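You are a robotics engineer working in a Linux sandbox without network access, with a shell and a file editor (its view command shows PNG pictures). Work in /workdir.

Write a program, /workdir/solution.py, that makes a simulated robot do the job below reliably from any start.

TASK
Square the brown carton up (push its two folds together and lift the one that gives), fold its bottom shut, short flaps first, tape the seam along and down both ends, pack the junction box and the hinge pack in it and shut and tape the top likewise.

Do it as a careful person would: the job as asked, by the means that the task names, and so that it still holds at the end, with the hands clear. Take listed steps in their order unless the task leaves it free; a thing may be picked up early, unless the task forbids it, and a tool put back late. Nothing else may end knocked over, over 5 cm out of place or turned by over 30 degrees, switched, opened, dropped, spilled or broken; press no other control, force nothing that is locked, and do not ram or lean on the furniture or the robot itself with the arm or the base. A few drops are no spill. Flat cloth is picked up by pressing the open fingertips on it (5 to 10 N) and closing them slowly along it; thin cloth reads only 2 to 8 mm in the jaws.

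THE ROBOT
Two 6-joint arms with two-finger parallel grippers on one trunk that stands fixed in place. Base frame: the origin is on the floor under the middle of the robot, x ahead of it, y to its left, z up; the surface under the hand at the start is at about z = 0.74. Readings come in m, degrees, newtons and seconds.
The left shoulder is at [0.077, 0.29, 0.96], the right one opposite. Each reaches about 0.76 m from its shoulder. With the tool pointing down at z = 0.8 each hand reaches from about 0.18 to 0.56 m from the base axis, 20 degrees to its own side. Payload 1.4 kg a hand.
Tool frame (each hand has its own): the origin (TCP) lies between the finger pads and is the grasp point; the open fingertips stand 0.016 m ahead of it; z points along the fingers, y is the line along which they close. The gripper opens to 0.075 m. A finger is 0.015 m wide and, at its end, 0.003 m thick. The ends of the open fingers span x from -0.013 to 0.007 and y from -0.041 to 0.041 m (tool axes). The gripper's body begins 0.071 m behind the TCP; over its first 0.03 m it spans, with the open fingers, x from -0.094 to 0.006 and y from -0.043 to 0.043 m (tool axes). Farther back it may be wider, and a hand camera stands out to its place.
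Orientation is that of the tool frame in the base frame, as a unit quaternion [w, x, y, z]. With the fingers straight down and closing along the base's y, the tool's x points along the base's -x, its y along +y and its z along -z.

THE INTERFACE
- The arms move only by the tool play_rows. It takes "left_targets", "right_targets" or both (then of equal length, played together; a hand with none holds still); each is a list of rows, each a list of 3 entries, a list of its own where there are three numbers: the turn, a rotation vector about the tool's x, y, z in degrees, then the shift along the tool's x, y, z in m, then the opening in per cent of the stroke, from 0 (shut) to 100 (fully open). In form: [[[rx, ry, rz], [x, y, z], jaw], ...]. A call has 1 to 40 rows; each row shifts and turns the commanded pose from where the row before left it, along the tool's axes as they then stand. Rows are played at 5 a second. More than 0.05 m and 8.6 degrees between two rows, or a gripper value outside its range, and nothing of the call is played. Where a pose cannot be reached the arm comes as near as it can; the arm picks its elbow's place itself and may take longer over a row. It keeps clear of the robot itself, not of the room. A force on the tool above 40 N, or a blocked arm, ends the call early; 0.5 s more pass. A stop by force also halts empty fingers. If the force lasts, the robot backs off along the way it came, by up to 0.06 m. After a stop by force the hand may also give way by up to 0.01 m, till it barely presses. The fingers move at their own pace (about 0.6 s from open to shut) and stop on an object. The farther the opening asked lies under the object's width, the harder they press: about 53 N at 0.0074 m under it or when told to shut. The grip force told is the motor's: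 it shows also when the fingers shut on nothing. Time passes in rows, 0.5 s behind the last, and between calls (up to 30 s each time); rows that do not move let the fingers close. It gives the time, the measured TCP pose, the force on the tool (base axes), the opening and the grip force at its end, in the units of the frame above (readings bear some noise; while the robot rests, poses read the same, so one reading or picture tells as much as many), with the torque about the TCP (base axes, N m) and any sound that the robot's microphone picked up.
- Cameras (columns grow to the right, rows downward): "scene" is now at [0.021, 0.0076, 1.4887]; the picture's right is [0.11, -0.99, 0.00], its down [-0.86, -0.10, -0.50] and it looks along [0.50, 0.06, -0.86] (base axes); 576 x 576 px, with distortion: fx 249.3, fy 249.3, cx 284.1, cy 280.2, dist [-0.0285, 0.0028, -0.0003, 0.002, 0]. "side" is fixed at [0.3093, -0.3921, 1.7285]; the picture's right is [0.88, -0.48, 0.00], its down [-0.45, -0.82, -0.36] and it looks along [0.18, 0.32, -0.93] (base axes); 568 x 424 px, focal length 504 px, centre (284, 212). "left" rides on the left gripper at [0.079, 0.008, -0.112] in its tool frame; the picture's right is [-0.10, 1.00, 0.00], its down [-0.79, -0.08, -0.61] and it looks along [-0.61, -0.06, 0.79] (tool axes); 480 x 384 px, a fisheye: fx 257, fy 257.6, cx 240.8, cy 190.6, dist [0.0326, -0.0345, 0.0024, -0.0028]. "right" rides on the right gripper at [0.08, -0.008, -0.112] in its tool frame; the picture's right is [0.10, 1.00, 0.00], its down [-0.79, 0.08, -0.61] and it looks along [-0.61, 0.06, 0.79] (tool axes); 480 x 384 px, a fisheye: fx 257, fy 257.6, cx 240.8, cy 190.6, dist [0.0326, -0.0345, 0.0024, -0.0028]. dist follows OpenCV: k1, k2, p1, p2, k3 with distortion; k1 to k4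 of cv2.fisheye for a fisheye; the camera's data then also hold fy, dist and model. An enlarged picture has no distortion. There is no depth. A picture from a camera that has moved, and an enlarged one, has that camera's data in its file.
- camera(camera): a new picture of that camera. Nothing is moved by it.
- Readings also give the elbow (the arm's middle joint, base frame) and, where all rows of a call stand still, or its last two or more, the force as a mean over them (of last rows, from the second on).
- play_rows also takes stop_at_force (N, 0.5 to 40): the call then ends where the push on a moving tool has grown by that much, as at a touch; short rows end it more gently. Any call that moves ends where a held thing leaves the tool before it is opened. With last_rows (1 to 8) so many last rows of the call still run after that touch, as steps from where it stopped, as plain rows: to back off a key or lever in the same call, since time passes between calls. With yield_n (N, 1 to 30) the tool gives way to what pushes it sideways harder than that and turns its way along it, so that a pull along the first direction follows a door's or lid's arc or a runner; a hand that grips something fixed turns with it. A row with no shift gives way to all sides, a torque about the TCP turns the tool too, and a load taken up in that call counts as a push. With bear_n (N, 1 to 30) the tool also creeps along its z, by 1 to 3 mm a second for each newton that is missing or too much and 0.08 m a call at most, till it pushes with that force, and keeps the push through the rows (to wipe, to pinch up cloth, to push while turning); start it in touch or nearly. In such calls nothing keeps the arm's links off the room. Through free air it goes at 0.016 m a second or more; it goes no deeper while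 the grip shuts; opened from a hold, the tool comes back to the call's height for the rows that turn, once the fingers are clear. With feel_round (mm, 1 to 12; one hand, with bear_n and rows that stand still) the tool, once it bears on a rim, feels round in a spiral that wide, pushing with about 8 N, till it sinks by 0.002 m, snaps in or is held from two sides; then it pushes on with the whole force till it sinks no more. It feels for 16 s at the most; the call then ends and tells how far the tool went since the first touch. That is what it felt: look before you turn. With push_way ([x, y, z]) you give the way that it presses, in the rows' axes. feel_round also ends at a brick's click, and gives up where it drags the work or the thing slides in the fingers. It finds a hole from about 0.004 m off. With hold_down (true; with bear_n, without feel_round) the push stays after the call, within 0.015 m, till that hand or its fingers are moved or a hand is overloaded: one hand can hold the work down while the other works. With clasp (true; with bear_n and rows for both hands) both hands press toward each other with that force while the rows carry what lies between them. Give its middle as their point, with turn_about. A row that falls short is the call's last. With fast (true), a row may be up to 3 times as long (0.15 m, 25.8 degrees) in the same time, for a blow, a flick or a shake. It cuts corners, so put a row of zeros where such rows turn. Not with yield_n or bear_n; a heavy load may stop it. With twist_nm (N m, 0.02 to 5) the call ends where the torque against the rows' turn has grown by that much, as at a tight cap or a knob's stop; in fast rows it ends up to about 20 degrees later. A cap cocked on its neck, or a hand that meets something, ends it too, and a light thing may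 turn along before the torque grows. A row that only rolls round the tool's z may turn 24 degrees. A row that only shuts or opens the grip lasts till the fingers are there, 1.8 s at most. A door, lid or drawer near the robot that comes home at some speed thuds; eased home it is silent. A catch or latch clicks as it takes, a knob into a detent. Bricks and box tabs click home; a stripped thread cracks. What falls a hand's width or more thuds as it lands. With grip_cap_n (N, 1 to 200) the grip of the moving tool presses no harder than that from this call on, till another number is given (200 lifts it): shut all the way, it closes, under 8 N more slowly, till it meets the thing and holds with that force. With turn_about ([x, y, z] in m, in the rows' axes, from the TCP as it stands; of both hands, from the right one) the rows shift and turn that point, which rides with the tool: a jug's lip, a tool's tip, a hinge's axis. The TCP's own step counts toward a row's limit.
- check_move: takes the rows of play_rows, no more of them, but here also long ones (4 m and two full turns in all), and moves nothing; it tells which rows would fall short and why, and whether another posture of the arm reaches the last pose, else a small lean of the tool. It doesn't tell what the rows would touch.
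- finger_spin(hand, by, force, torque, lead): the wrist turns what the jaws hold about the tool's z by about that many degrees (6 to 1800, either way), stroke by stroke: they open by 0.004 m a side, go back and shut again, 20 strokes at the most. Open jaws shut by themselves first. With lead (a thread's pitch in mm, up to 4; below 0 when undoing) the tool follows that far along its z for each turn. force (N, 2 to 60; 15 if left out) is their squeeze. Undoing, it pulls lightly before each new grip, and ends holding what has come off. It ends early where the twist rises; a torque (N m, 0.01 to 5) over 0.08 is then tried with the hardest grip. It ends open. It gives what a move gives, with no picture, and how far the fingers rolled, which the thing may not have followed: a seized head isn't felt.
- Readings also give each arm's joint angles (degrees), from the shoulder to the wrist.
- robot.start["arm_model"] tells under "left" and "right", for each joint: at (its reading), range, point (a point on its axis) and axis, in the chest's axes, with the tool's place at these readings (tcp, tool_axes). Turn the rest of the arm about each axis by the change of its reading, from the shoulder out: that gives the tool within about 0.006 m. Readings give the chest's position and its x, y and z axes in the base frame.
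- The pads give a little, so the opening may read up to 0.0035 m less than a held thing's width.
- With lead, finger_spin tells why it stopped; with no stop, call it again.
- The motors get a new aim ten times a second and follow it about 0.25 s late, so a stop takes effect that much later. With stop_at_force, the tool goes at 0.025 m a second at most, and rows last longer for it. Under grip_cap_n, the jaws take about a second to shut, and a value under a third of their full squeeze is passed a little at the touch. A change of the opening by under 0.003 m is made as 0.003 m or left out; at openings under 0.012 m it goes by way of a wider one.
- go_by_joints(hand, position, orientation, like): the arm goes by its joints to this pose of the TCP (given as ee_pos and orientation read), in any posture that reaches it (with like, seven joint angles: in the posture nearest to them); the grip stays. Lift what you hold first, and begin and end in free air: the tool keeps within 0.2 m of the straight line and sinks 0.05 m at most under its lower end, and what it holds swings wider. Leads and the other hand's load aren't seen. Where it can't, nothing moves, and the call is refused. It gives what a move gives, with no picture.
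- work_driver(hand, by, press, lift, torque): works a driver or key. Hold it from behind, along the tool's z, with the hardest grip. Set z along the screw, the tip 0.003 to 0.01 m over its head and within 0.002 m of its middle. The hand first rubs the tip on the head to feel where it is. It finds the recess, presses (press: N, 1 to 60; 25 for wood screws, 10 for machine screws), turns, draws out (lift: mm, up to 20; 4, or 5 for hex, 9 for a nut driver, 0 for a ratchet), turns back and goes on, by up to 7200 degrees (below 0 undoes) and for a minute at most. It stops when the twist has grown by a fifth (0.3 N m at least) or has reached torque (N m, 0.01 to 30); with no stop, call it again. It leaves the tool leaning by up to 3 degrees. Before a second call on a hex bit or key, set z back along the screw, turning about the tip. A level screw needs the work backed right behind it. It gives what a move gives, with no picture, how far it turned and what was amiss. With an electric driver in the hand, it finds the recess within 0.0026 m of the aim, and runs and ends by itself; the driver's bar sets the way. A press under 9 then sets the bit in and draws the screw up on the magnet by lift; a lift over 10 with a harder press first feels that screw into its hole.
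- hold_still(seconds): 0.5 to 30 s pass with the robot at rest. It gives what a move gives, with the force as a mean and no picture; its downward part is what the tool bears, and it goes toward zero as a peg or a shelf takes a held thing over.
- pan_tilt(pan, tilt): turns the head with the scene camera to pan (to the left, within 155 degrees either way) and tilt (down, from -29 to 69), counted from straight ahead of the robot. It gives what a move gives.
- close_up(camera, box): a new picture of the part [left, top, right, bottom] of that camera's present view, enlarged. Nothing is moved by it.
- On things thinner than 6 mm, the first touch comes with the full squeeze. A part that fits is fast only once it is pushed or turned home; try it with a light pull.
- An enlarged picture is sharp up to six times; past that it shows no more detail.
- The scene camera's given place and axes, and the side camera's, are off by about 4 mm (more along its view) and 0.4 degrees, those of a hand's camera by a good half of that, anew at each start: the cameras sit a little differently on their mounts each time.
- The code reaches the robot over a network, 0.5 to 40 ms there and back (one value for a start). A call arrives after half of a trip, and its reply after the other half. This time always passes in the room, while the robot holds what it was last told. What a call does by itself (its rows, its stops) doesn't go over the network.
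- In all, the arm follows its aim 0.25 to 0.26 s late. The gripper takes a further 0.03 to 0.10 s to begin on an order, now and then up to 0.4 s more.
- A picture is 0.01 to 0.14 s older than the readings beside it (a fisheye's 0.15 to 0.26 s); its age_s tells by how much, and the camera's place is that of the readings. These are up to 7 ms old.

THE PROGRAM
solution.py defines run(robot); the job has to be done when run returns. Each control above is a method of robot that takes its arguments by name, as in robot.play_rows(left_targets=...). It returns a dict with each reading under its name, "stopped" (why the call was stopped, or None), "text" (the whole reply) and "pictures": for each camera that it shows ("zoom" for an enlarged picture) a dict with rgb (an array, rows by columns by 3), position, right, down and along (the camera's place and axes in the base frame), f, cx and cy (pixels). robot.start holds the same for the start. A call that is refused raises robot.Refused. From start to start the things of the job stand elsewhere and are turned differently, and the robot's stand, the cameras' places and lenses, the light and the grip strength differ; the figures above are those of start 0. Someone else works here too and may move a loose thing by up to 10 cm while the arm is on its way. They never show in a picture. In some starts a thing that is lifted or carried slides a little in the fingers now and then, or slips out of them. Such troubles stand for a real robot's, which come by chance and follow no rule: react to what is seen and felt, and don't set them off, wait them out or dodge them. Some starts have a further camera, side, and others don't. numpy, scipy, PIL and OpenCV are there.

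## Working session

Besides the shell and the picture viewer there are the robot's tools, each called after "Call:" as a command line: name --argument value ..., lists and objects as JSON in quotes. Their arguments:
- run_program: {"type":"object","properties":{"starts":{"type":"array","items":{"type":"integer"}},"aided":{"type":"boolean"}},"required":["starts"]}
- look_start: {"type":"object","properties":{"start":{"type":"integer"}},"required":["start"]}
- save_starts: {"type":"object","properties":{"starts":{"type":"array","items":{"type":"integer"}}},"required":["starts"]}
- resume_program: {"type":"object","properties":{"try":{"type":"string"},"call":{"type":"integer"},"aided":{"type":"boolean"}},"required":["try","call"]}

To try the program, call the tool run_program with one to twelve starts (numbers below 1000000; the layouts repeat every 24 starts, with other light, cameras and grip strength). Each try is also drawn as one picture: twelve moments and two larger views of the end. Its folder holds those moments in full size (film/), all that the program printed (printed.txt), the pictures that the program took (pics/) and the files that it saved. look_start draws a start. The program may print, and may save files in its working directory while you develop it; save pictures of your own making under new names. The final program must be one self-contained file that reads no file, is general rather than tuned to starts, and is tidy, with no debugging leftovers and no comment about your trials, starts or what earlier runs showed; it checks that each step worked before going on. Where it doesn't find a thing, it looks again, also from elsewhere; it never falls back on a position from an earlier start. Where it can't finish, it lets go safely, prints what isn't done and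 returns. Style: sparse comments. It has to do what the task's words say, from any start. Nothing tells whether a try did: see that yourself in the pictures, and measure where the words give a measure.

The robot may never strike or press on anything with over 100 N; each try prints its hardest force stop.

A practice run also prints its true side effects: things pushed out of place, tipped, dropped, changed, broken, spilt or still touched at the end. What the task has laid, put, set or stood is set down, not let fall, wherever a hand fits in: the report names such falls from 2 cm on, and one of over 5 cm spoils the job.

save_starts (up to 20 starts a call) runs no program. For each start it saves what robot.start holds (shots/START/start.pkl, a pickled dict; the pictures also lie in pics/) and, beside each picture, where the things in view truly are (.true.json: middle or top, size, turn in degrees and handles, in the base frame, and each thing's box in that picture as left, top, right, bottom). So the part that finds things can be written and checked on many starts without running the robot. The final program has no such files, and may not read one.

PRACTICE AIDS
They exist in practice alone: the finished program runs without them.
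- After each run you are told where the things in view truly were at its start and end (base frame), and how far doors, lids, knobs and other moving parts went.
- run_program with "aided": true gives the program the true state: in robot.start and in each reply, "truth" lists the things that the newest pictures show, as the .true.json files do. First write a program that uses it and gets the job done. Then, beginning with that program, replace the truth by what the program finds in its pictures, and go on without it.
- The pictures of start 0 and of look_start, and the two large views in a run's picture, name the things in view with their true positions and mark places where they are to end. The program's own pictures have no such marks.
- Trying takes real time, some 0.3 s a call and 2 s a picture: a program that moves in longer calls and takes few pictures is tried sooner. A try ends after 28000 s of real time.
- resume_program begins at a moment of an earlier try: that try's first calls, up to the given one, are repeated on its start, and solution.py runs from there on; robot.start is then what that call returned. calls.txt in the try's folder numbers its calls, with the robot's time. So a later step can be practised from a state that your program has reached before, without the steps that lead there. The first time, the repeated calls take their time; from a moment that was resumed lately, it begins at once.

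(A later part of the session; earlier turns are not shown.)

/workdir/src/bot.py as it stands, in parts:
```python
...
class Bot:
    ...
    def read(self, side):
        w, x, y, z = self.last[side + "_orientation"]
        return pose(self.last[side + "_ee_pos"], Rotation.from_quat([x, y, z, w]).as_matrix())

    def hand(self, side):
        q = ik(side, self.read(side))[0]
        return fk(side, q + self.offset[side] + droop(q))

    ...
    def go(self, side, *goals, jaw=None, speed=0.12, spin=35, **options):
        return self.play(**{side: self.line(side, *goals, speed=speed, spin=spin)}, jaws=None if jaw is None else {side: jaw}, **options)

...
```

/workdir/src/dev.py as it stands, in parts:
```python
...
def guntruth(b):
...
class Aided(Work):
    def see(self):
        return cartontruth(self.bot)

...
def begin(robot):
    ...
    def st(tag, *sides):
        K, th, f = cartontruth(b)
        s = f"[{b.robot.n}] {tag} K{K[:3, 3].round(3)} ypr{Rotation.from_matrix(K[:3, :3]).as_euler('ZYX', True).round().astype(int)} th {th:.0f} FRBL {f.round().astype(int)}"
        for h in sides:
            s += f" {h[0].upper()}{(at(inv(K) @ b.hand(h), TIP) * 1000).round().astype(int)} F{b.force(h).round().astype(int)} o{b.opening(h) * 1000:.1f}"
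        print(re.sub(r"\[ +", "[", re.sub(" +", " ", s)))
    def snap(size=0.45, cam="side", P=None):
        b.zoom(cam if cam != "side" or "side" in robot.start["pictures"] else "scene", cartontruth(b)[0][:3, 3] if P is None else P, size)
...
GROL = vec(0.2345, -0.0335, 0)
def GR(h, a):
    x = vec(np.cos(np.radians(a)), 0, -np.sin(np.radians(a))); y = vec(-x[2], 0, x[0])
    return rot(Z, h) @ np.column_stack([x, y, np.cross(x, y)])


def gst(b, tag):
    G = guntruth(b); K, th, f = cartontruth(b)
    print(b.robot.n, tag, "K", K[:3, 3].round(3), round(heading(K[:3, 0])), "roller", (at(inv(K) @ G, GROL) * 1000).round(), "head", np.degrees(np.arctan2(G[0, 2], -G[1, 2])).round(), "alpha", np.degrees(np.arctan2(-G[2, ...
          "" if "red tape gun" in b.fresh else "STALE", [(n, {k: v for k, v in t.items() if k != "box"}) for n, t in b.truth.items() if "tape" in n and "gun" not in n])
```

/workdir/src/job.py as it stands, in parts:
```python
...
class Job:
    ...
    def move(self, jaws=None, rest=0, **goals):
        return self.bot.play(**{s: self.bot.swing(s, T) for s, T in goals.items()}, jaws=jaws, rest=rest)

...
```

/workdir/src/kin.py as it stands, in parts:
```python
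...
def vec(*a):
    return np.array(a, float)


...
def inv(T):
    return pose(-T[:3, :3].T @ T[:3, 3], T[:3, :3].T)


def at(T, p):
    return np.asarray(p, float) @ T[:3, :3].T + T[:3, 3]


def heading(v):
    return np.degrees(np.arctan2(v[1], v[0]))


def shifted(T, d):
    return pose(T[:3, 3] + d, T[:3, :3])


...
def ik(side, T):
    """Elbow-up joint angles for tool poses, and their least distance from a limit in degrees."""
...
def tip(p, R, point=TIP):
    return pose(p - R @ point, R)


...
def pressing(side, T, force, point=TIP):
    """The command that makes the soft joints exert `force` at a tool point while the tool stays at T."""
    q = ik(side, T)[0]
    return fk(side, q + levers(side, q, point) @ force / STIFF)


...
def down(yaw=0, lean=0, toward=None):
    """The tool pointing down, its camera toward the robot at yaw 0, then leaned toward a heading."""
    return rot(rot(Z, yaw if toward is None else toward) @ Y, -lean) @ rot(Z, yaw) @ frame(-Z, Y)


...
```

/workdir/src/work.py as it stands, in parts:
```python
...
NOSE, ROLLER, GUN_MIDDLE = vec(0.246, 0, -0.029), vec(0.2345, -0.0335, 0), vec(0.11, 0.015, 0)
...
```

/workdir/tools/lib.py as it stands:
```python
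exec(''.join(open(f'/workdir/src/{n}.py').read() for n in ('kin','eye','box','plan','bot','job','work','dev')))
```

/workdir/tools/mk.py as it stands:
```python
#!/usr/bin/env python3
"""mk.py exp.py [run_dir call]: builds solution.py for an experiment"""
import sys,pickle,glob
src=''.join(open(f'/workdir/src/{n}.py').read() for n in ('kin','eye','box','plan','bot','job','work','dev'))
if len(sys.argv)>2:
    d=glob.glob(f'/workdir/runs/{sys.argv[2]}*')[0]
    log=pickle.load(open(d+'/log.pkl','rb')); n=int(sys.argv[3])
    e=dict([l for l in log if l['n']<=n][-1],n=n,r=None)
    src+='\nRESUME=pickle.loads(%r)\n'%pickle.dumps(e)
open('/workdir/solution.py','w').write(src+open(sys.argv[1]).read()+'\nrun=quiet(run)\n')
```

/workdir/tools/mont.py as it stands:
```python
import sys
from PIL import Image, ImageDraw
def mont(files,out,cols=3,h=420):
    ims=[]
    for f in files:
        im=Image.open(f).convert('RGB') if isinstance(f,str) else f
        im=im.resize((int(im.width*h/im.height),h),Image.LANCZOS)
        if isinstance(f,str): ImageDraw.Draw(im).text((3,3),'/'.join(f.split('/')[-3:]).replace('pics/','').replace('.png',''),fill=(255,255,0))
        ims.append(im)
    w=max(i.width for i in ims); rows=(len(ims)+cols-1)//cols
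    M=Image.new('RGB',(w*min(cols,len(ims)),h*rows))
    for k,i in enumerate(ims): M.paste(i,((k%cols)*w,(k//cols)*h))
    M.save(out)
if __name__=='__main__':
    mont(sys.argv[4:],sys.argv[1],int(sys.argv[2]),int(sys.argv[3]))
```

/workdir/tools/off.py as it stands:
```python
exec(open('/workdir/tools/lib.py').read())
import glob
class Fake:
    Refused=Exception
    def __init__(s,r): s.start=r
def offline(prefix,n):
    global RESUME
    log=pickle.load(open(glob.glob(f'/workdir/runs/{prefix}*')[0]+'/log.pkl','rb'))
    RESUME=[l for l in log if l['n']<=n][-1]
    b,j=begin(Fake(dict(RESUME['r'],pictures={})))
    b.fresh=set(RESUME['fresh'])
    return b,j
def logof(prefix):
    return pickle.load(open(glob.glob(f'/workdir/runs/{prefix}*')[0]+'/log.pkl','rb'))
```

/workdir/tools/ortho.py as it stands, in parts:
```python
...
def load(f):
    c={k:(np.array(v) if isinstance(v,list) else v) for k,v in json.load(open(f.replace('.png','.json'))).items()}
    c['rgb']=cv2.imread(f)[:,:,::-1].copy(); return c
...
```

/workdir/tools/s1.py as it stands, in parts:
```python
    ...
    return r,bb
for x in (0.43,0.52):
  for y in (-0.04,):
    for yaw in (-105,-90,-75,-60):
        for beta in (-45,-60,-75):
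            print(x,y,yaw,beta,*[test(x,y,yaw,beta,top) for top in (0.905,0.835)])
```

```bash
cd /workdir && for f in e30 e36 e37 e38 e42 e43; do echo "## $f"; cat exp/$f.py; done; cat runs/074_start10/out.txt | tail -30; ls runs/074_start10
```

```text
## e30

def run(robot):
    b,j=begin(robot)
    j.survey()
    for back in (0.0025,0.001,0):
        j.take_flap(back)
        if b.opening("right")>0.001: break
    else: return
    j.crack_open()
    j.push_folds()
    K,th,f=j.see()
    if abs(th-90)>6: snap(); return
    j.carry(K,f,pose((0.47,-0.08,0),rot(Z,-95)@rot(X,-90)))
    snap()
    K,th,f=j.see()
    j.fold(K,f,dict(left=(3,0),right=(1,0)),125,4)
    snap()
## e36

def run(robot):
    b,j=begin(robot)
    j.roll(*j.see(),0)
    snap()
## e37

def run(robot):
    b,j=begin(robot)
    K,th,f=j.see(); yaw=heading(K[:3,0]); W=K[:3,2]
    b.go("left",shifted(b.hand("left"),-K[:3,0]*0.03),shifted(b.hand("left"),-K[:3,0]*0.04+Z*0.06))
    K,th,f=j.see(); yaw=heading(K[:3,0]); W=K[:3,2]
    R=down(yaw,45)
    P=lambda h: tip(at(K,(-0.07,-0.0474-h,0)),R,vec(0.006,0,0.016))
    print(ik("left",P(0)))
    G=gunframe(b); gy=heading(G[:3,0]); Rg=down(gy,10); p=at(G,[-0.005,0,0])
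    j.travel(j.around(K,th,f),dict(left=100,right=100),left=P(0.08),right=pose(p+Z*0.1,Rg))
    b.go("left",P(0.03),speed=0.04); st("on","left")
    b.go("left",pressing("left",P(0.015),-Z*6),speed=0.04,jaw=75); st("on","left")
    b.go("left",pressing("left",P(0.0),-Z*12),speed=0.04,jaw=50,rest=2); st("on","left")
    snap()
    b.go("right",pose(p,Rg),speed=0.06)
    b.grip("right",0,grip_cap_n=5)
    for h in (0.05,0.1,0.15,0.2,0.27):
        b.go("right",pose(p+Z*h-X*h*0.15,down(gy)),speed=0.06)
    b.grip("right",0,grip_cap_n=200); b.show("grip","right"); st("gun","left")
    print((inv(b.hand("right"))@guntruth(b)).round(3))
    snap(0.8)
## e38

def run(robot):
    b,j=begin(robot)
    K,th,f=j.see(); h=heading(-K[:3,0])
    H=[inv(b.hand("right"))@guntruth(b)]
    b.load["right"]=(3.0,at(H[0],(0.11,0.015,0)))
    T=lambda u,d,a: tip(at(K,(u,-0.0474+d,0)),GR(h,a),GROL)@inv(H[0])
    pr=lambda u,d,a,F: pressing("right",T(u,d,a),F,at(H[0],GROL))
    U=K[:3,0]
    for x in ((0,-0.06,25),(0,-0.012,25),(0.1,-0.012,25),(0.116,0.05,25),(0.116,0.05,55)): print(x,np.degrees(ik("right",T(*x))[0]).round(),ik("right",T(*x))[1])
    b.cmd["right"]=b.hand("right")
    j.move(right=T(0.12,-0.07,25))
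    for d in (-0.05,-0.035):
        b.go("right",T(0.01,d,25),rest=2); gst(b,"over")
        H[0]=inv(b.cmd["right"])@guntruth(b)
    b.go("right",T(0,-0.012,25),speed=0.04); gst(b,"touch")
    b.go("right",pr(0,-0.012,25,-Z*7),speed=0.05,rest=4); gst(b,"press")
    snap(0.3)
    b.play(right=[pr(u,-0.012,25,-Z*7) for u in np.arange(0,0.051,0.005)]); gst(b,"mid")
    b.play(right=[pr(u,-0.012,25,-Z*7) for u in np.arange(0.05,0.101,0.005)]); gst(b,"end")
    snap(0.3); snap(0.3,"scene")
## e42

def gunsetup(robot):
    b,j=begin(robot)
    K,th,f=j.see(); h=heading(-K[:3,0])
    H=[inv(b.hand("right"))@guntruth(b)] if not hasattr(j,"H") else [j.H]
    j.H=H[0]
    b.load["right"]=(3.0,at(H[0],(0.11,0.015,0)))
    T=lambda u,d,a,w=0,dh=0: tip(at(K,(u,-0.0474+d,w)),GR(h+dh,a),GROL)@inv(H[0])
    pr=lambda u,d,a,F,w=0,dh=0: pressing("right",T(u,d,a,w,dh),F,at(H[0],GROL))
    return b,j,K,K[:3,0],T,pr

def run(robot):
    b,j,K,U,T,pr=gunsetup(robot)
    h=heading(-U); _,th,f=j.see()
    b.go("right",T(0.05,-0.07,20),T(0.13,-0.04,20),T(0.14,0.0,20),rest=1); gst(b,"near")
    p=at(K,(-0.06,-0.0474,0.055)); S=j.around(K,th,f)
    R,sc=attitude("left",[(p,S),(p+Z*0.04,S)],like=down(-60,30)); print(sc,R[:,2])
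    j.travel(S,dict(left=0),left=tip(p+Z*0.04,R))
    b.go("left",tip(p,R),pressing("left",tip(p,R),-Z*14),speed=0.05); st("hold","left")
    j.H=inv(b.hand("right"))@guntruth(b); ROL=at(j.H,GROL)
    fix=np.zeros(3)
    def rub(u,d,a,F,n):
        nonlocal fix
        goal=at(K,(u,-0.0474+d,0))
        b.go("right",pressing("right",tip(goal+fix,GR(h,a),GROL)@inv(j.H),n*F,ROL),speed=0.05)
        e=goal-at(b.hand("right"),ROL); fix=fix+0.7*(e-n*(e@n)*(F>0))
        gst(b,f"d {d:.3f} F {F} e {(e@K[:3,:3]*1000).round()}")
    for _ in range(2): rub(0.128,0.008,20,0,-U)
    for F in (0.1,1,2,3,4): rub(0.118,0.008,20,F,-U)
    for d in np.arange(0.016,0.075,0.008): rub(0.118,d,20,5,-U)
    for F in (7,9,11): rub(0.118,0.05,20,F,-U); st("hold","left")
    b.go("right",T(0.16,0.04,20)); gst(b,"off")
    snap(0.25,"right",at(K,(0.1,0,0)))
## e43

def gunsetup(robot):
    b,j=begin(robot)
    K,th,f=j.see(); h=heading(-K[:3,0])
    H=[inv(b.hand("right"))@guntruth(b)] if not hasattr(j,"H") else [j.H]
    j.H=H[0]
    b.load["right"]=(3.0,at(H[0],(0.11,0.015,0)))
    T=lambda u,d,a,w=0,dh=0: tip(at(K,(u,-0.0474+d,w)),GR(h+dh,a),GROL)@inv(H[0])
    pr=lambda u,d,a,F,w=0,dh=0: pressing("right",T(u,d,a,w,dh),F,at(H[0],GROL))
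    return b,j,K,K[:3,0],T,pr

def run(robot):
    b,j,K,U,T,pr=gunsetup(robot)
    j.H=inv(b.hand("right"))@guntruth(b)
    G=pose((0.464,-0.426,0.777),rot(Z,6))
    A=G@pose(NOSE,rot(Y,60))@pose(-NOSE)@inv(j.H); grip=inv(j.H)[:3,3]*(1,0,1)
    j.move(right=shifted(A,Z*0.15)@pose(R=rot(Y,20)) if 0 else shifted(G@pose(NOSE,rot(Y,40))@pose(-NOSE)@inv(j.H),Z*0.2))
    b.go("right",shifted(A,Z*0.03)); b.go("right",A,speed=0.04)
    b.load["right"]=0.0,TIP
    b.grip("right",0,grip_cap_n=6)
    b.play(right=[pose(at(G,NOSE+rot(Y,60*t)@(grip-NOSE)),down(6,15+33*t)) for t in np.linspace(1,0,22)],rest=1)
    b.grip("right",70,grip_cap_n=200); b.go("right",shifted(b.cmd["right"],Z*0.08)); print(b.truth["red tape gun"])
    K,th,f=j.see()
    j.carry(K,f,pose((0.46,-0.02,0),rot(Z,-68)@rot(X,-90)))
    snap()
    j.travel(j.around(*j.see()),left=REST["left"])
    j.take_gun()
    print(j.H.round(3)); print((inv(b.hand("right"))@guntruth(b)).round(3),b.force("right"),b.opening("right")); b.show("up","right")
    snap(0.5,"scene",at(b.hand("right")@j.H,GUN_MIDDLE))
!! limit right -2.9 [-15.  47. -59.  68. -12. -17.]
{'name': 'red tape gun', 'centre': [0.555, -0.404, 0.777], 'size': [0.307, 0.125, 0.058], 'yaw': 7.0, 'tilt': 0, 'foot_top_z': [0.748, 0.806], 'handles': [[0.464, -0.432, 0.777]]}
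grip left 0.1029591553726737 (np.int64(3), np.int64(5))
grip right 0.6663912406407517 (np.int64(3), np.int64(5))
[275] beside K[0.442 -0.032 0.865] ypr[-106 0 -90] th 88 FRBL [90 100 91 92 0 1 1 -1] L[-130 4 -1] F[-3 -1 1] o49.3 R[130 7 -5] F[0 0 1] o49.0
[276] touch K[0.445 -0.031 0.865] ypr[-105 0 -90] th 88 FRBL [90 100 91 92 0 1 1 -1] L[-104 3 -3] F[3 0 -2] o49.3 R[105 0 0] F[-2 -2 2] o49.0
[277] clasp K[0.445 -0.031 0.865] ypr[-104 0 -90] th 88 FRBL [90 100 91 92 0 1 1 -1] L[-101 4 -4] F[6 9 -2] o49.3 R[104 -1 -2] F[-4 -8 1] o49.0
[279] way K[0.444 -0.024 0.865] ypr[-86 0 -90] th 88 FRBL [90 100 91 92 0 1 1 -1] L[-98 -21 4] F[2 7 -3] o49.3 R[108 -24 3] F[-2 -6 1] o49.0
[280] way K[0.448 -0.022 0.865] ypr[-69 0 -90] th 88 FRBL [90 100 91 92 0 1 1 -1] L[-98 -21 5] F[-1 8 -3] o49.3 R[108 -20 6] F[-1 -6 1] o49.0
[281] way K[0.449 -0.021 0.865] ypr[-64 0 -90] th 88 FRBL [90 100 91 92 0 1 1 -1] L[-98 -21 7] F[-1 8 -2] o49.3 R[109 -21 9] F[0 -7 1] o49.0
[282] down K[0.454 -0.023 0.865] ypr[-64 0 -90] th 88 FRBL [90 100 91 92 0 1 1 -1] L[-99 -18 11] F[-8 10 7] o49.0 R[109 3 3] F[4 -8 2] o49.0
[284] free K[0.453 -0.021 0.865] ypr[-64 0 -90] th 88 FRBL [90 100 91 92 0 1 1 -1] L[-134 6 14] F[1 -1 -4] o49.3 R[138 3 -1] F[-4 3 1] o49.0
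way [60. 59. 58. 57. 57. 56. 56. 57. 57. 57. 58. 59. 60. 61. 62. 63. 63. 63. 64. 64. 64. 62. 59. 56. 54. 51.]
[[ 0.966 -0.    -0.259  0.008]
 [ 0.     1.    -0.    -0.   ]
 [ 0.259 -0.     0.966  0.002]
 [ 0.     0.     0.     1.   ]]
[[ 0.827  0.006 -0.562  0.016]
 [-0.004  1.     0.004 -0.003]
 [ 0.562 -0.001  0.827 -0.001]
 [ 0.     0.     0.     1.   ]] [ 0.5  0.2 -6.3] 0.0218
[293] up R: p [ 0.688 -0.406  1.056] dp [ 5 -1 -7] F [ 0  0 -6] op 21.8
calls.txt
film
film.png
log.pkl
out.txt
pics
printed.txt
solution.py
```

View /workdir/start0/pics/000_scene.png

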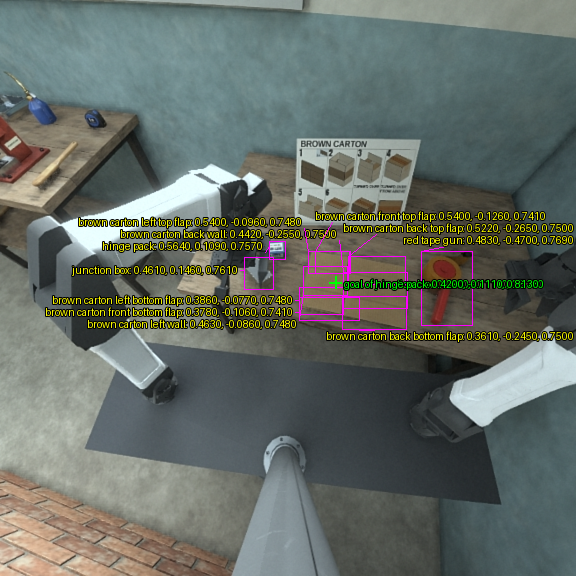

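```bash
cd /workdir && ls v tools exp pics | head -150; cat runs/074_start10/printed.txt | head; python3 -c "
import json
d=json.load(open('shots/10/pics/000_scene.true.json'))
for t in d['things']: print(t)
"
```

```text
exp:
e1.py
e10.py
e11.py
e12.py
e13.py
e14.py
e15.py
e16.py
e17.py
e18.py
e19.py
e2.py
e20.py
e21.py
e22.py
e23.py
e24.py
e25.py
e26.py
e27.py
e28.py
e29.py
e3.py
e30.py
e31.py
e32.py
e33.py
e34.py
e35.py
e36.py
e37.py
e38.py
e39.py
e4.py
e40.py
e41.py
e42.py
e43.py
e5.py
e6.py
e7.py
e8.py
e9.py
g.py

pics:

tools:
fr.py
fric.py
last.sh
lib.py
mk.py
mont.py
off.py
ortho.py
s1.py

v:
a.png
b.png
lay0.png
lay1.png
{'name': 'brown carton', 'centre': [0.485, -0.015, 0.75], 'size': [0.2, 0.091, 0.004], 'yaw': -84.0, 'tilt': 0, 'foot_top_z': [0.748, 0.752]}
{'name': 'junction box', 'centre': [0.399, 0.188, 0.769], 'size': [0.102, 0.054, 0.042], 'yaw': -84.0, 'tilt': 0, 'foot_top_z': [0.748, 0.79], 'box': [246, 293, 285, 321]}
{'name': 'brown carton inside', 'top': [0.446, -0.019, 0.822], 'size': [0.188, 0.128], 'yaw': -84.0}
{'name': 'hinge pack', 'centre': [0.544, 0.283, 0.765], 'size': [0.085, 0.05, 0.034], 'yaw': 23.0, 'tilt': 0, 'foot_top_z': [0.748, 0.782], 'box': [245, 250, 262, 278]}
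{'name': 'brown carton right bottom flap', 'centre': [0.425, -0.192, 0.753], 'handles': [[0.396, -0.172, 0.752]], 'moves': 'turns', 'axis': [-0.1, 0.99, -0.03], 'pivot': [0.461, -0.188, 0.753], 'now': -0.0, 'shut_open': [90.0, 0.0]}
{'name': 'red tape gun', 'centre': [0.555, -0.399, 0.777], 'size': [0.307, 0.125, 0.058], 'yaw': 6.0, 'tilt': 0, 'foot_top_z': [0.748, 0.806], 'handles': [[0.464, -0.426, 0.777]], 'box': [446, 269, 499, 367]}
{'name': 'brown carton back bottom flap', 'centre': [0.418, -0.162, 0.759], 'handles': [[0.394, -0.197, 0.759]], 'moves': 'turns', 'axis': [0.1, -0.99, 0.0], 'pivot': [0.454, -0.159, 0.759], 'now': 0.0, 'shut_open': [90.0, 0.0], 'box': [351, 319, 423, 354]}
{'name': 'brown carton back wall', 'centre': [0.499, -0.154, 0.759], 'moves': 'turns', 'axis': [-0.99, -0.1, 0.0], 'pivot': [0.509, -0.253, 0.757], 'now': 178.0, 'shut_open': [90.0, 0.0], 'box': [351, 292, 422, 331]}
```

```bash
cd /workdir && ls runs/003*/pics runs/004*/pics runs/005*/pics | head -60; ls runs
```

```text
runs/003_start0/pics:
000_left.json
000_left.png
000_right.json
000_right.png
000_scene.json
000_scene.png
000_side.json
000_side.png
001_zoom.json
001_zoom.png
002_zoom.json
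002_zoom.png
003_zoom.json
003_zoom.png
004_zoom.json
004_zoom.png
005_zoom.json
005_zoom.png
006_zoom.json
006_zoom.png

runs/004_start0/pics:
000_left.json
000_left.png
000_right.json
000_right.png
000_scene.json
000_scene.png
000_side.json
000_side.png
037_scene.json
037_scene.png

runs/005_start0/pics:
000_left.json
000_left.png
000_right.json
000_right.png
000_scene.json
000_scene.png
000_side.json
000_side.png
003_right.json
003_right.png
004_zoom.json
004_zoom.png
007_right.json
007_right.png
008_zoom.json
008_zoom.png
010_right.json
010_right.png
011_zoom.json
011_zoom.png
022_scene.json
022_scene.png
023_zoom.json
023_zoom.png
024_zoom.json
003_start0
004_start0
005_start0
006_start2
007_start0
008_start0
009_start0
010_start0
011_start0
012_start19
013_start19
014_start19
015_start10
016_start10
017_start10
018_start10
018_start19
019_start10
020_start10
021_start10
022_start10
023_start10
024_start10
025_start10
026_start10
027_start10
028_start10
028_start19
028_start5
029_start10
030_start10
031_start10
032_start10
033_start10
034_start10
035_start10
036_start10
037_start10
038_start10
039_start10
040_start10
041_start10
042_start10
043_start10
044_start10
045_start10
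046_start10
047_start10
048_start10
049_start10
050_start10
051_start17
052_start10
053_start10
054_start10
055_start10
056_start10
057_start10
058_start10
059_start10
060_start10
061_start10
062_start10
063_start10
063_start5
064_start10
065_start10
066_start10
067_start10
068_start10
069_start10
070_start10
071_start10
072_start10
073_start10
074_start10
```

```bash
cd /workdir && python3 tools/mont.py v/a.png 3 500 runs/003_start0/pics/00[1-6]_zoom.png
```

```text
(no output)
```

View /workdir/v/a.png

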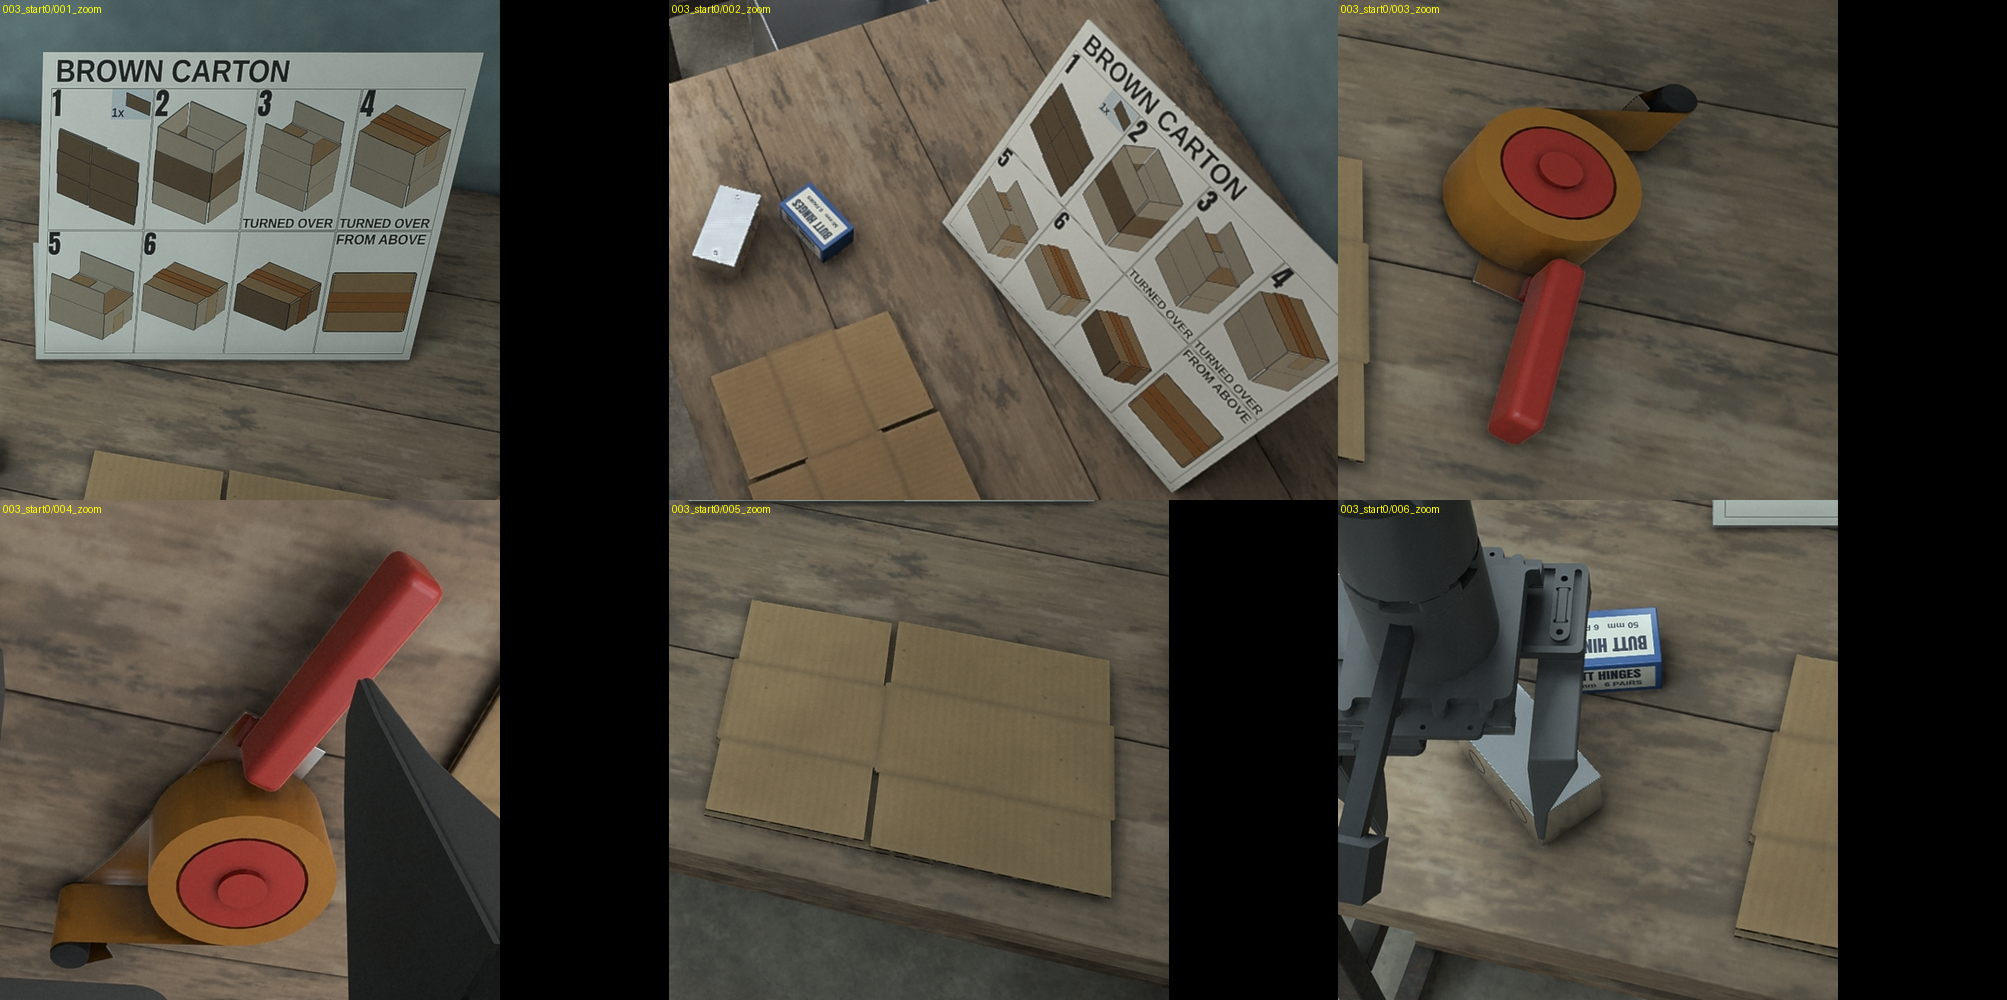

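```bash
cd /workdir && sed -e 's/for x in (0.43,0.52):/for x in (0.42,0.52):/; s/for yaw in (-105,-90,-75,-60):/for yaw in (-90,-70,-55,-40):/; s/for beta in (-45,-60,-75):/for beta in (0,-20,-40):/' tools/s1.py > /tmp/s.py && python3 /tmp/s.py
```

```text
0.42 -0.04 -90 0 ([(-29, 50), (-38, 35), (-102, 90)], (1.28, -0.04, -0.055, -36, 40)) ([(-16, 50), (-24, 35), (-81, 90)], (1.48, -0.04, -0.055, -18, 40))
0.42 -0.04 -90 -20 ([(1, 50), (-4, 35), (-81, 90)], (1.28, -0.04, -0.055, -36, 40)) ([(19, 50), (11, 35), (-59, 90)], (1.32, -0.04, -0.055, -18, 40))
0.42 -0.04 -90 -40 ([(36, 40), (26, 35), (-55, 90)], (0.85, 0.02, -0.055, -36, 40)) ([(49, 50), (26, 35), (-32, 90)], (0.99, -0.04, -0.055, 0, 40))
0.42 -0.04 -70 0 ([(-59, 50), (-69, 35), (-89, 90)], (1.07, -0.08, -0.055, -18, 40)) ([(-40, 60), (-58, 35), (-68, 90)], (1.18, -0.04, -0.055, -18, 40))
0.42 -0.04 -70 -20 ([(-30, 50), (-42, 35), (-64, 90)], (0.8, 0.02, -0.055, -14, 50)) ([(-7, 60), (-30, 35), (-40, 90)], (0.78, 0.02, -0.055, -14, 50))
0.42 -0.04 -70 -40 ([(8, 50), (-2, 35), (-32, 90)], (0.8, -0.08, -0.055, -14, 50)) ([(31, 50), (11, 35), (-7, 90)], (0.64, 0.02, -0.055, 36, 40))
0.42 -0.04 -55 0 ([(-80, 80), (-111, 35), (-78, 90)], (0.8, -0.04, -0.055, -14, 50)) ([(-56, 80), (-102, 35), (-55, 90)], (0.84, -0.08, -0.055, 0, 40))
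0.42 -0.04 -55 -20 ([(-52, 80), (-88, 35), (-50, 90)], (0.83, -0.08, 0.055, -105, 50)) ([(-26, 80), (-78, 35), (-25, 90)], (0.8, -0.08, -0.055, 0, 50))
0.42 -0.04 -55 -40 ([(-16, 70), (-53, 35), (-15, 90)], (0.83, -0.04, 0.055, -105, 50)) ([(10, 80), (-42, 35), (10, 90)], (0.83, -0.08, 0.055, -105, 50))
0.42 -0.04 -40 0 ([(-71, 100), (-147, 35), (-65, 90)], (0.83, -0.08, 0.055, -90, 50)) ([(-46, 100), (-139, 35), (-41, 90)], (0.8, -0.04, -0.055, 14, 50))
0.42 -0.04 -40 -20 ([(-43, 100), (-129, 35), (-36, 90)], (0.91, -0.08, 0.055, -108, 40)) ([(-16, 100), (-120, 35), (-10, 90)], (0.87, 0.02, 0.055, -90, 50))
0.42 -0.04 -40 -40 ([(-8, 100), (-100, 35), (-1, 90)], (1.19, -0.04, 0.055, -90, 40)) ([(20, 100), (-90, 35), (26, 90)], (1.38, -0.04, 0.055, -108, 40))
0.52 -0.04 -90 0 ([(-46, 30), (-47, 35), (-131, 90)], (0.79, 0.02, -0.055, -18, 40)) ([(-31, 40), (-35, 35), (-112, 90)], (1.12, -0.04, -0.055, -18, 40))
0.52 -0.04 -90 -20 ([(-7, 30), (-10, 35), (-106, 90)], (0.85, 0.02, -0.055, -36, 40)) ([(8, 40), (3, 35), (-86, 90)], (1.32, -0.04, -0.055, -18, 40))
0.52 -0.04 -90 -40 ([(29, 40), (30, 35), (-76, 90)], (0.85, 0.02, -0.055, -36, 40)) ([(39, 40), (30, 35), (-55, 90)], (1.24, 0.02, -0.055, -36, 40))
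0.52 -0.04 -70 0 ([(-100, 60), (-114, 35), (-116, 90)], (0.8, 0.02, -0.055, -14, 50)) ([(-80, 60), (-105, 35), (-96, 90)], (1.12, -0.04, -0.055, -18, 40))
0.52 -0.04 -70 -20 ([(-68, 60), (-84, 35), (-87, 90)], (0.85, -0.08, -0.055, -18, 40)) ([(-45, 60), (-73, 35), (-65, 90)], (1.04, -0.04, -0.055, 0, 40))
0.52 -0.04 -70 -40 ([(-27, 50), (-39, 35), (-51, 90)], (0.8, 0.02, -0.055, -14, 50)) ([(-4, 60), (-27, 35), (-28, 90)], (0.8, 0.02, -0.055, -14, 50))
0.52 -0.04 -55 0 ([(-107, 100), (-158, 35), (-103, 90)], (0.8, 0.02, -0.055, 0, 50)) ([(-85, 100), (-150, 35), (-82, 90)], (0.92, -0.04, -0.055, 0, 50))
0.52 -0.04 -55 -20 ([(-76, 100), (-134, 35), (-72, 90)], (0.8, 0.02, -0.055, 0, 50)) ([(-52, 100), (-124, 35), (-49, 90)], (0.8, 0.02, -0.055, 0, 50))
0.52 -0.04 -55 -40 ([(-38, 100), (-96, 35), (-34, 90)], (0.77, -0.08, -0.055, 0, 50)) ([(-13, 100), (-86, 35), (-10, 90)], (0.72, -0.04, -0.055, -6, 59))
0.52 -0.04 -40 0 ([(-95, 100), (-196, 35), (-80, 120)], (0.48, -0.08, 0.055, -100, 60)) ([(-73, 100), (-188, 35), (-61, 120)], (0.54, 0.02, -0.055, 6, 59))
0.52 -0.04 -40 -20 ([(-65, 100), (-176, 35), (-48, 120)], (0.59, -0.04, 0.055, -86, 59)) ([(-41, 100), (-168, 35), (-27, 120)], (0.67, 0.02, -0.055, -22, 30))
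0.52 -0.04 -40 -40 ([(-29, 100), (-147, 35), (-7, 120)], (0.83, -0.08, 0.055, -90, 50)) ([(-3, 100), (-138, 35), (14, 120)], (0.83, -0.08, 0.055, -90, 50))
```

```bash
cd /workdir && ls runs/074_start10/pics runs/067_start10/pics runs/068_start10/pics runs/072_start10/pics runs/073_start10/pics | grep -v json; python3 tools/mont.py v/a.png 3 560 runs/005_start0/pics/004_zoom.png runs/005_start0/pics/008_zoom.png runs/005_start0/pics/011_zoom.png $(ls runs/074_start10/pics/*zoom.png | tail -1) $(ls runs/068_start10/pics/*zoom.png | tail -2)
```

```text
runs/067_start10/pics:
175_scene.png
176_zoom.png
186_zoom.png

runs/068_start10/pics:
194_scene.png
195_zoom.png
198_zoom.png
199_zoom.png

runs/072_start10/pics:
299_scene.png
300_zoom.png
332_zoom.png

runs/073_start10/pics:
358_right.png
359_zoom.png

runs/074_start10/pics:
353_scene.png
354_zoom.png
362_zoom.png
```

View /workdir/v/a.png

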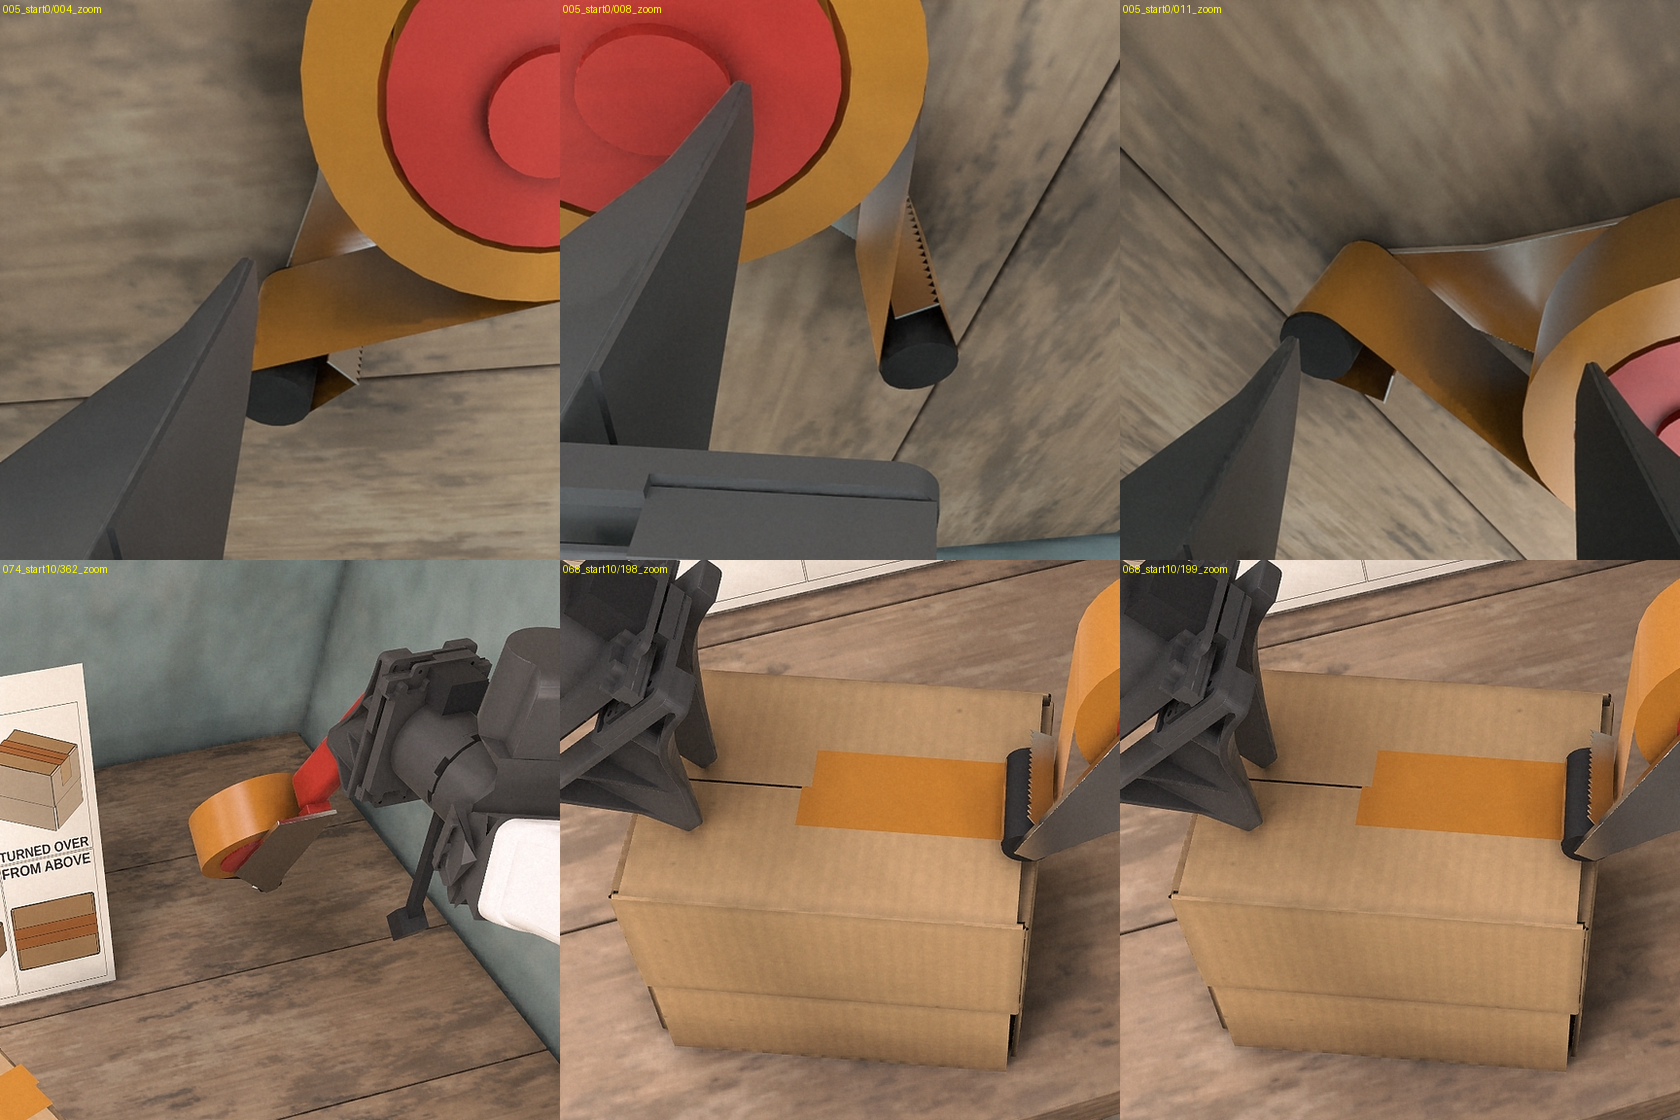

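```bash
cd /workdir && cat > /tmp/s.py <<'E'
exec(open('tools/off.py').read())
b,j=offline('074',293)
K,th,f=j.see(); print(K[:3,3],heading(K[:3,0]),th,f)
H=inv(b.hand("right"))@guntruth(b); h=heading(-K[:3,0])
T=lambda u,d,a,dh=0: tip(at(K,(u,-0.0474+d,0)),GR(h+dh,a),GROL)@inv(H)
for name,pts in (("right",[(0.118,-0.02),(0.118,0.06)]),("top",[(0.1,-0.012),(-0.1,-0.012)]),("left",[(-0.118,-0.02),(-0.118,0.06)])):
    for dh in (-12,0,12):
        print(name,dh,{a:int(min(ik("right",T(u,d,a,dh))[1] for u,d in pts)) for a in range(20,125,10)})
E
python3 /tmp/s.py
```

```text
[ 0.4533 -0.0211  0.8649] -63.96122726014984 87.9 [ 90.4 100.1  90.6  92.2   0.    1.4   1.   -1.1]
right -12 {20: 20, 30: 28, 40: 32, 50: 26, 60: 21, 70: 16, 80: 11, 90: 7, 100: 4, 110: 1, 120: -1}
right 0 {20: 6, 30: 3, 40: 3, 50: 3, 60: 4, 70: 6, 80: 8, 90: 11, 100: 14, 110: 17, 120: 21}
right 12 {20: -39, 30: -34, 40: -28, 50: -21, 60: -13, 70: -5, 80: 2, 90: 12, 100: 21, 110: 31, 120: 41}
top -12 {20: 22, 30: 29, 40: 38, 50: 33, 60: 27, 70: 20, 80: 1, 90: -15, 100: -32, 110: -48, 120: -63}
top 0 {20: 15, 30: 12, 40: 11, 50: 11, 60: 11, 70: 12, 80: 5, 90: -6, 100: -17, 110: -27, 120: -37}
top 12 {20: -28, 30: -25, 40: -20, 50: -13, 60: -7, 70: 0, 80: 5, 90: 0, 100: -3, 110: -7, 120: -11}
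left -12 {20: 37, 30: 44, 40: 52, 50: 55, 60: 34, 70: 14, 80: -4, 90: -22, 100: -40, 110: -57, 120: -72}
left 0 {20: 35, 30: 43, 40: 52, 50: 40, 60: 26, 70: 12, 80: 0, 90: -12, 100: -24, 110: -35, 120: -45}
left 12 {20: 25, 30: 33, 40: 28, 50: 21, 60: 13, 70: 7, 80: 0, 90: -5, 100: -10, 110: -15, 120: -19}
```

```bash
cd /workdir && cat > exp/e44.py <<'E'

def run(robot):
    b,j=begin(robot)
    K,th,f=j.see(); U=K[:3,0]; yaw=heading(U); h=heading(-U)-8
    j.H=inv(b.hand("right"))@guntruth(b)
    b.load["right"]=(3.3,at(j.H,GUN_MIDDLE))
    T=lambda u,d,a: tip(at(K,(u,-0.0474+d,0)),GR(h,a),GROL)@inv(j.H)
    P=lambda hh: tip(at(K,(-0.07,-0.0474-hh,0)),down(yaw,45),vec(0.006,0,0.016))
    j.move(right=shifted(b.cmd["right"],Z*0.1))
    j.move(left=P(0.05),right=T(0.1,-0.09,35),jaws=dict(left=60))
    b.go("left",P(0),pressing("left",P(0),-Z*16),speed=0.05); st("hold","left")
    b.go("right",T(0.06,-0.04,35),rest=2); gst(b,"over")
    j.H=inv(b.hand("right"))@guntruth(b); ROL=at(j.H,GROL)
    fix=np.zeros(3)
    def rub(u,d,a,F,n):
        nonlocal fix
        goal=at(K,(u,-0.0474+d,0))
        b.go("right",pressing("right",tip(goal+fix,GR(h,a),GROL)@inv(j.H),n*F,ROL),speed=0.05)
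        e=goal-at(b.hand("right"),ROL); fix=np.clip(fix+0.6*(e-n*(e@n)*(F>0)),-0.04,0.04)
        gst(b,f"u {u:.3f} d {d:.3f} F {F} e {(e@K[:3,:3]*1000).round()}")
    rub(0.06,-0.014,35,0,-Z)
    for u in (0.06,0.075,0.09): rub(u,-0.012,35,6,-Z)
    rub(0.1,-0.012,35,0.01,-Z)
    rub(0.122,-0.012,35,0,-Z)
    for _ in range(2): rub(0.122,0.006,35,0,-U)
    for F in (2,4): rub(0.117,0.006,35,F,-U)
    for d in np.arange(0.014,0.075,0.008): rub(0.117,d,35,5,-U)
    for F in (7,9): rub(0.117,0.06,35,F,-U)
    rub(0.117,0.06,35,0.01,-U)
    b.go("right",T(0.2,0.03,35)); gst(b,"off")
    snap(0.25,"right",at(K,(0.1,0,0)))
E
python3 - <<'E'
import re
s=open('/workdir/src/dev.py').read()
s=s.replace(''', [(n, {k: v for k, v in t.items() if k != "box"}) for n, t in b.truth.items() if "tape" in n and "gun" not in n])''',')')
open('/workdir/src/dev.py','w').write(s)
E
python3 tools/mk.py exp/e44.py 074 293
```

```text
(no output)
```

Call:
resume_program --try "074_start10" --call 293 --aided true

```text
start 10: the program ran to its end; ended at 534 s after 28 calls; force stops 0; side effects: carton back bottom is still touched; carton front bottom is still touched; tape gun is still touched; picture: runs/075_start10/film.png
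truly, at the start (base frame, m): brown carton middle [0.485, -0.015, 0.75], turned -84.0 degrees; junction box middle [0.399, 0.188, 0.769], turned -84.0 degrees; brown carton inside top [0.446, -0.019, 0.822], turned -84.0 degrees; hinge pack middle [0.544, 0.283, 0.765], turned 23.0 degrees; brown carton right bottom flap middle [0.425, -0.192, 0.753], turned to -0.0 degrees (shut 90.0, open 0.0); red tape gun middle [0.555, -0.399, 0.777], turned 6.0 degrees; brown carton back bottom flap middle [0.418, -0.162, 0.759], turned to 0.0 degrees (shut 90.0, open 0.0); brown carton back wall middle [0.499, -0.154, 0.759], turned to 178.0 degrees (shut 90.0, open 0.0)
truly, at the end (base frame, m): brown carton middle [0.388, -0.053, 0.865], turned -64.0 degrees; junction box middle [0.392, 0.347, 0.769], turned -85.0 degrees; brown carton inside top [0.453, -0.021, 0.904], turned -64.0 degrees; hinge pack middle [0.544, 0.283, 0.765], turned 23.0 degrees; brown carton left bottom flap middle [0.424, 0.036, 0.905], turned to 92.2 degrees (shut 90.0, open 0.0); brown carton left wall middle [0.409, 0.068, 0.865], turned to 88.0 degrees (shut 90.0, open 0.0); brown carton front bottom flap middle [0.42, -0.037, 0.91], turned to 90.4 degrees (shut 90.0, open 0.0); brown carton back bottom flap middle [0.487, -0.01, 0.91], turned to 90.6 degrees (shut 90.0, open 0.0); red tape gun middle [0.579, -0.293, 0.997], turned 106.0 degrees; brown carton back wall middle [0.519, 0.006, 0.865], turned to 92.0 degrees (shut 90.0, open 0.0); brown carton left top flap middle [0.409, 0.069, 0.787], turned to -1.1 degrees (shut 90.0, open 0.0); brown carton right bottom flap middle [0.484, -0.083, 0.9], turned to 100.1 degrees (shut 90.0, open 0.0); brown carton front top flap middle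 [0.388, -0.053, 0.784], turned to 0.4 degrees (shut 90.0, open 0.0); brown carton right wall middle [0.499, -0.115, 0.865], turned to 88.0 degrees (shut 90.0, open 0.0); leaflet middle [0.829, -0.04, 0.881], turned -84.0 degrees
truly, parts that move: brown carton right bottom flap turns from 90 (shut) to 0 (open) degrees: -0 at the start, -0 to 100.2 on the way, 100.1 at the end; brown carton back bottom flap turns from 90 (shut) to 0 (open) degrees: 0 at the start, 0 to 90.6 on the way, 90.6 at the end; brown carton back wall turns from 90 (shut) to 0 (open) degrees: 178 at the start, 92 to 178 on the way, 92 at the end; brown carton left bottom flap turns from 90 (shut) to 0 (open) degrees: 92.5 at the start, 92.2 to 92.5 on the way, 92.2 at the end; brown carton left wall turns from 90 (shut) to 0 (open) degrees: 88 at the start, 87.9 to 88 on the way, 88 at the end; brown carton front bottom flap turns from 90 (shut) to 0 (open) degrees: 90.4 at the start, 90.4 to 90.4 on the way, 90.4 at the end; brown carton right wall turns from 90 (shut) to 0 (open) degrees: 88 at the start, 87.9 to 88 on the way, 88 at the end; brown carton left top flap turns from 90 (shut) to 0 (open) degrees: -1.1 at the start, -1.1 to -1.1 on the way, -1.1 at the end
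```

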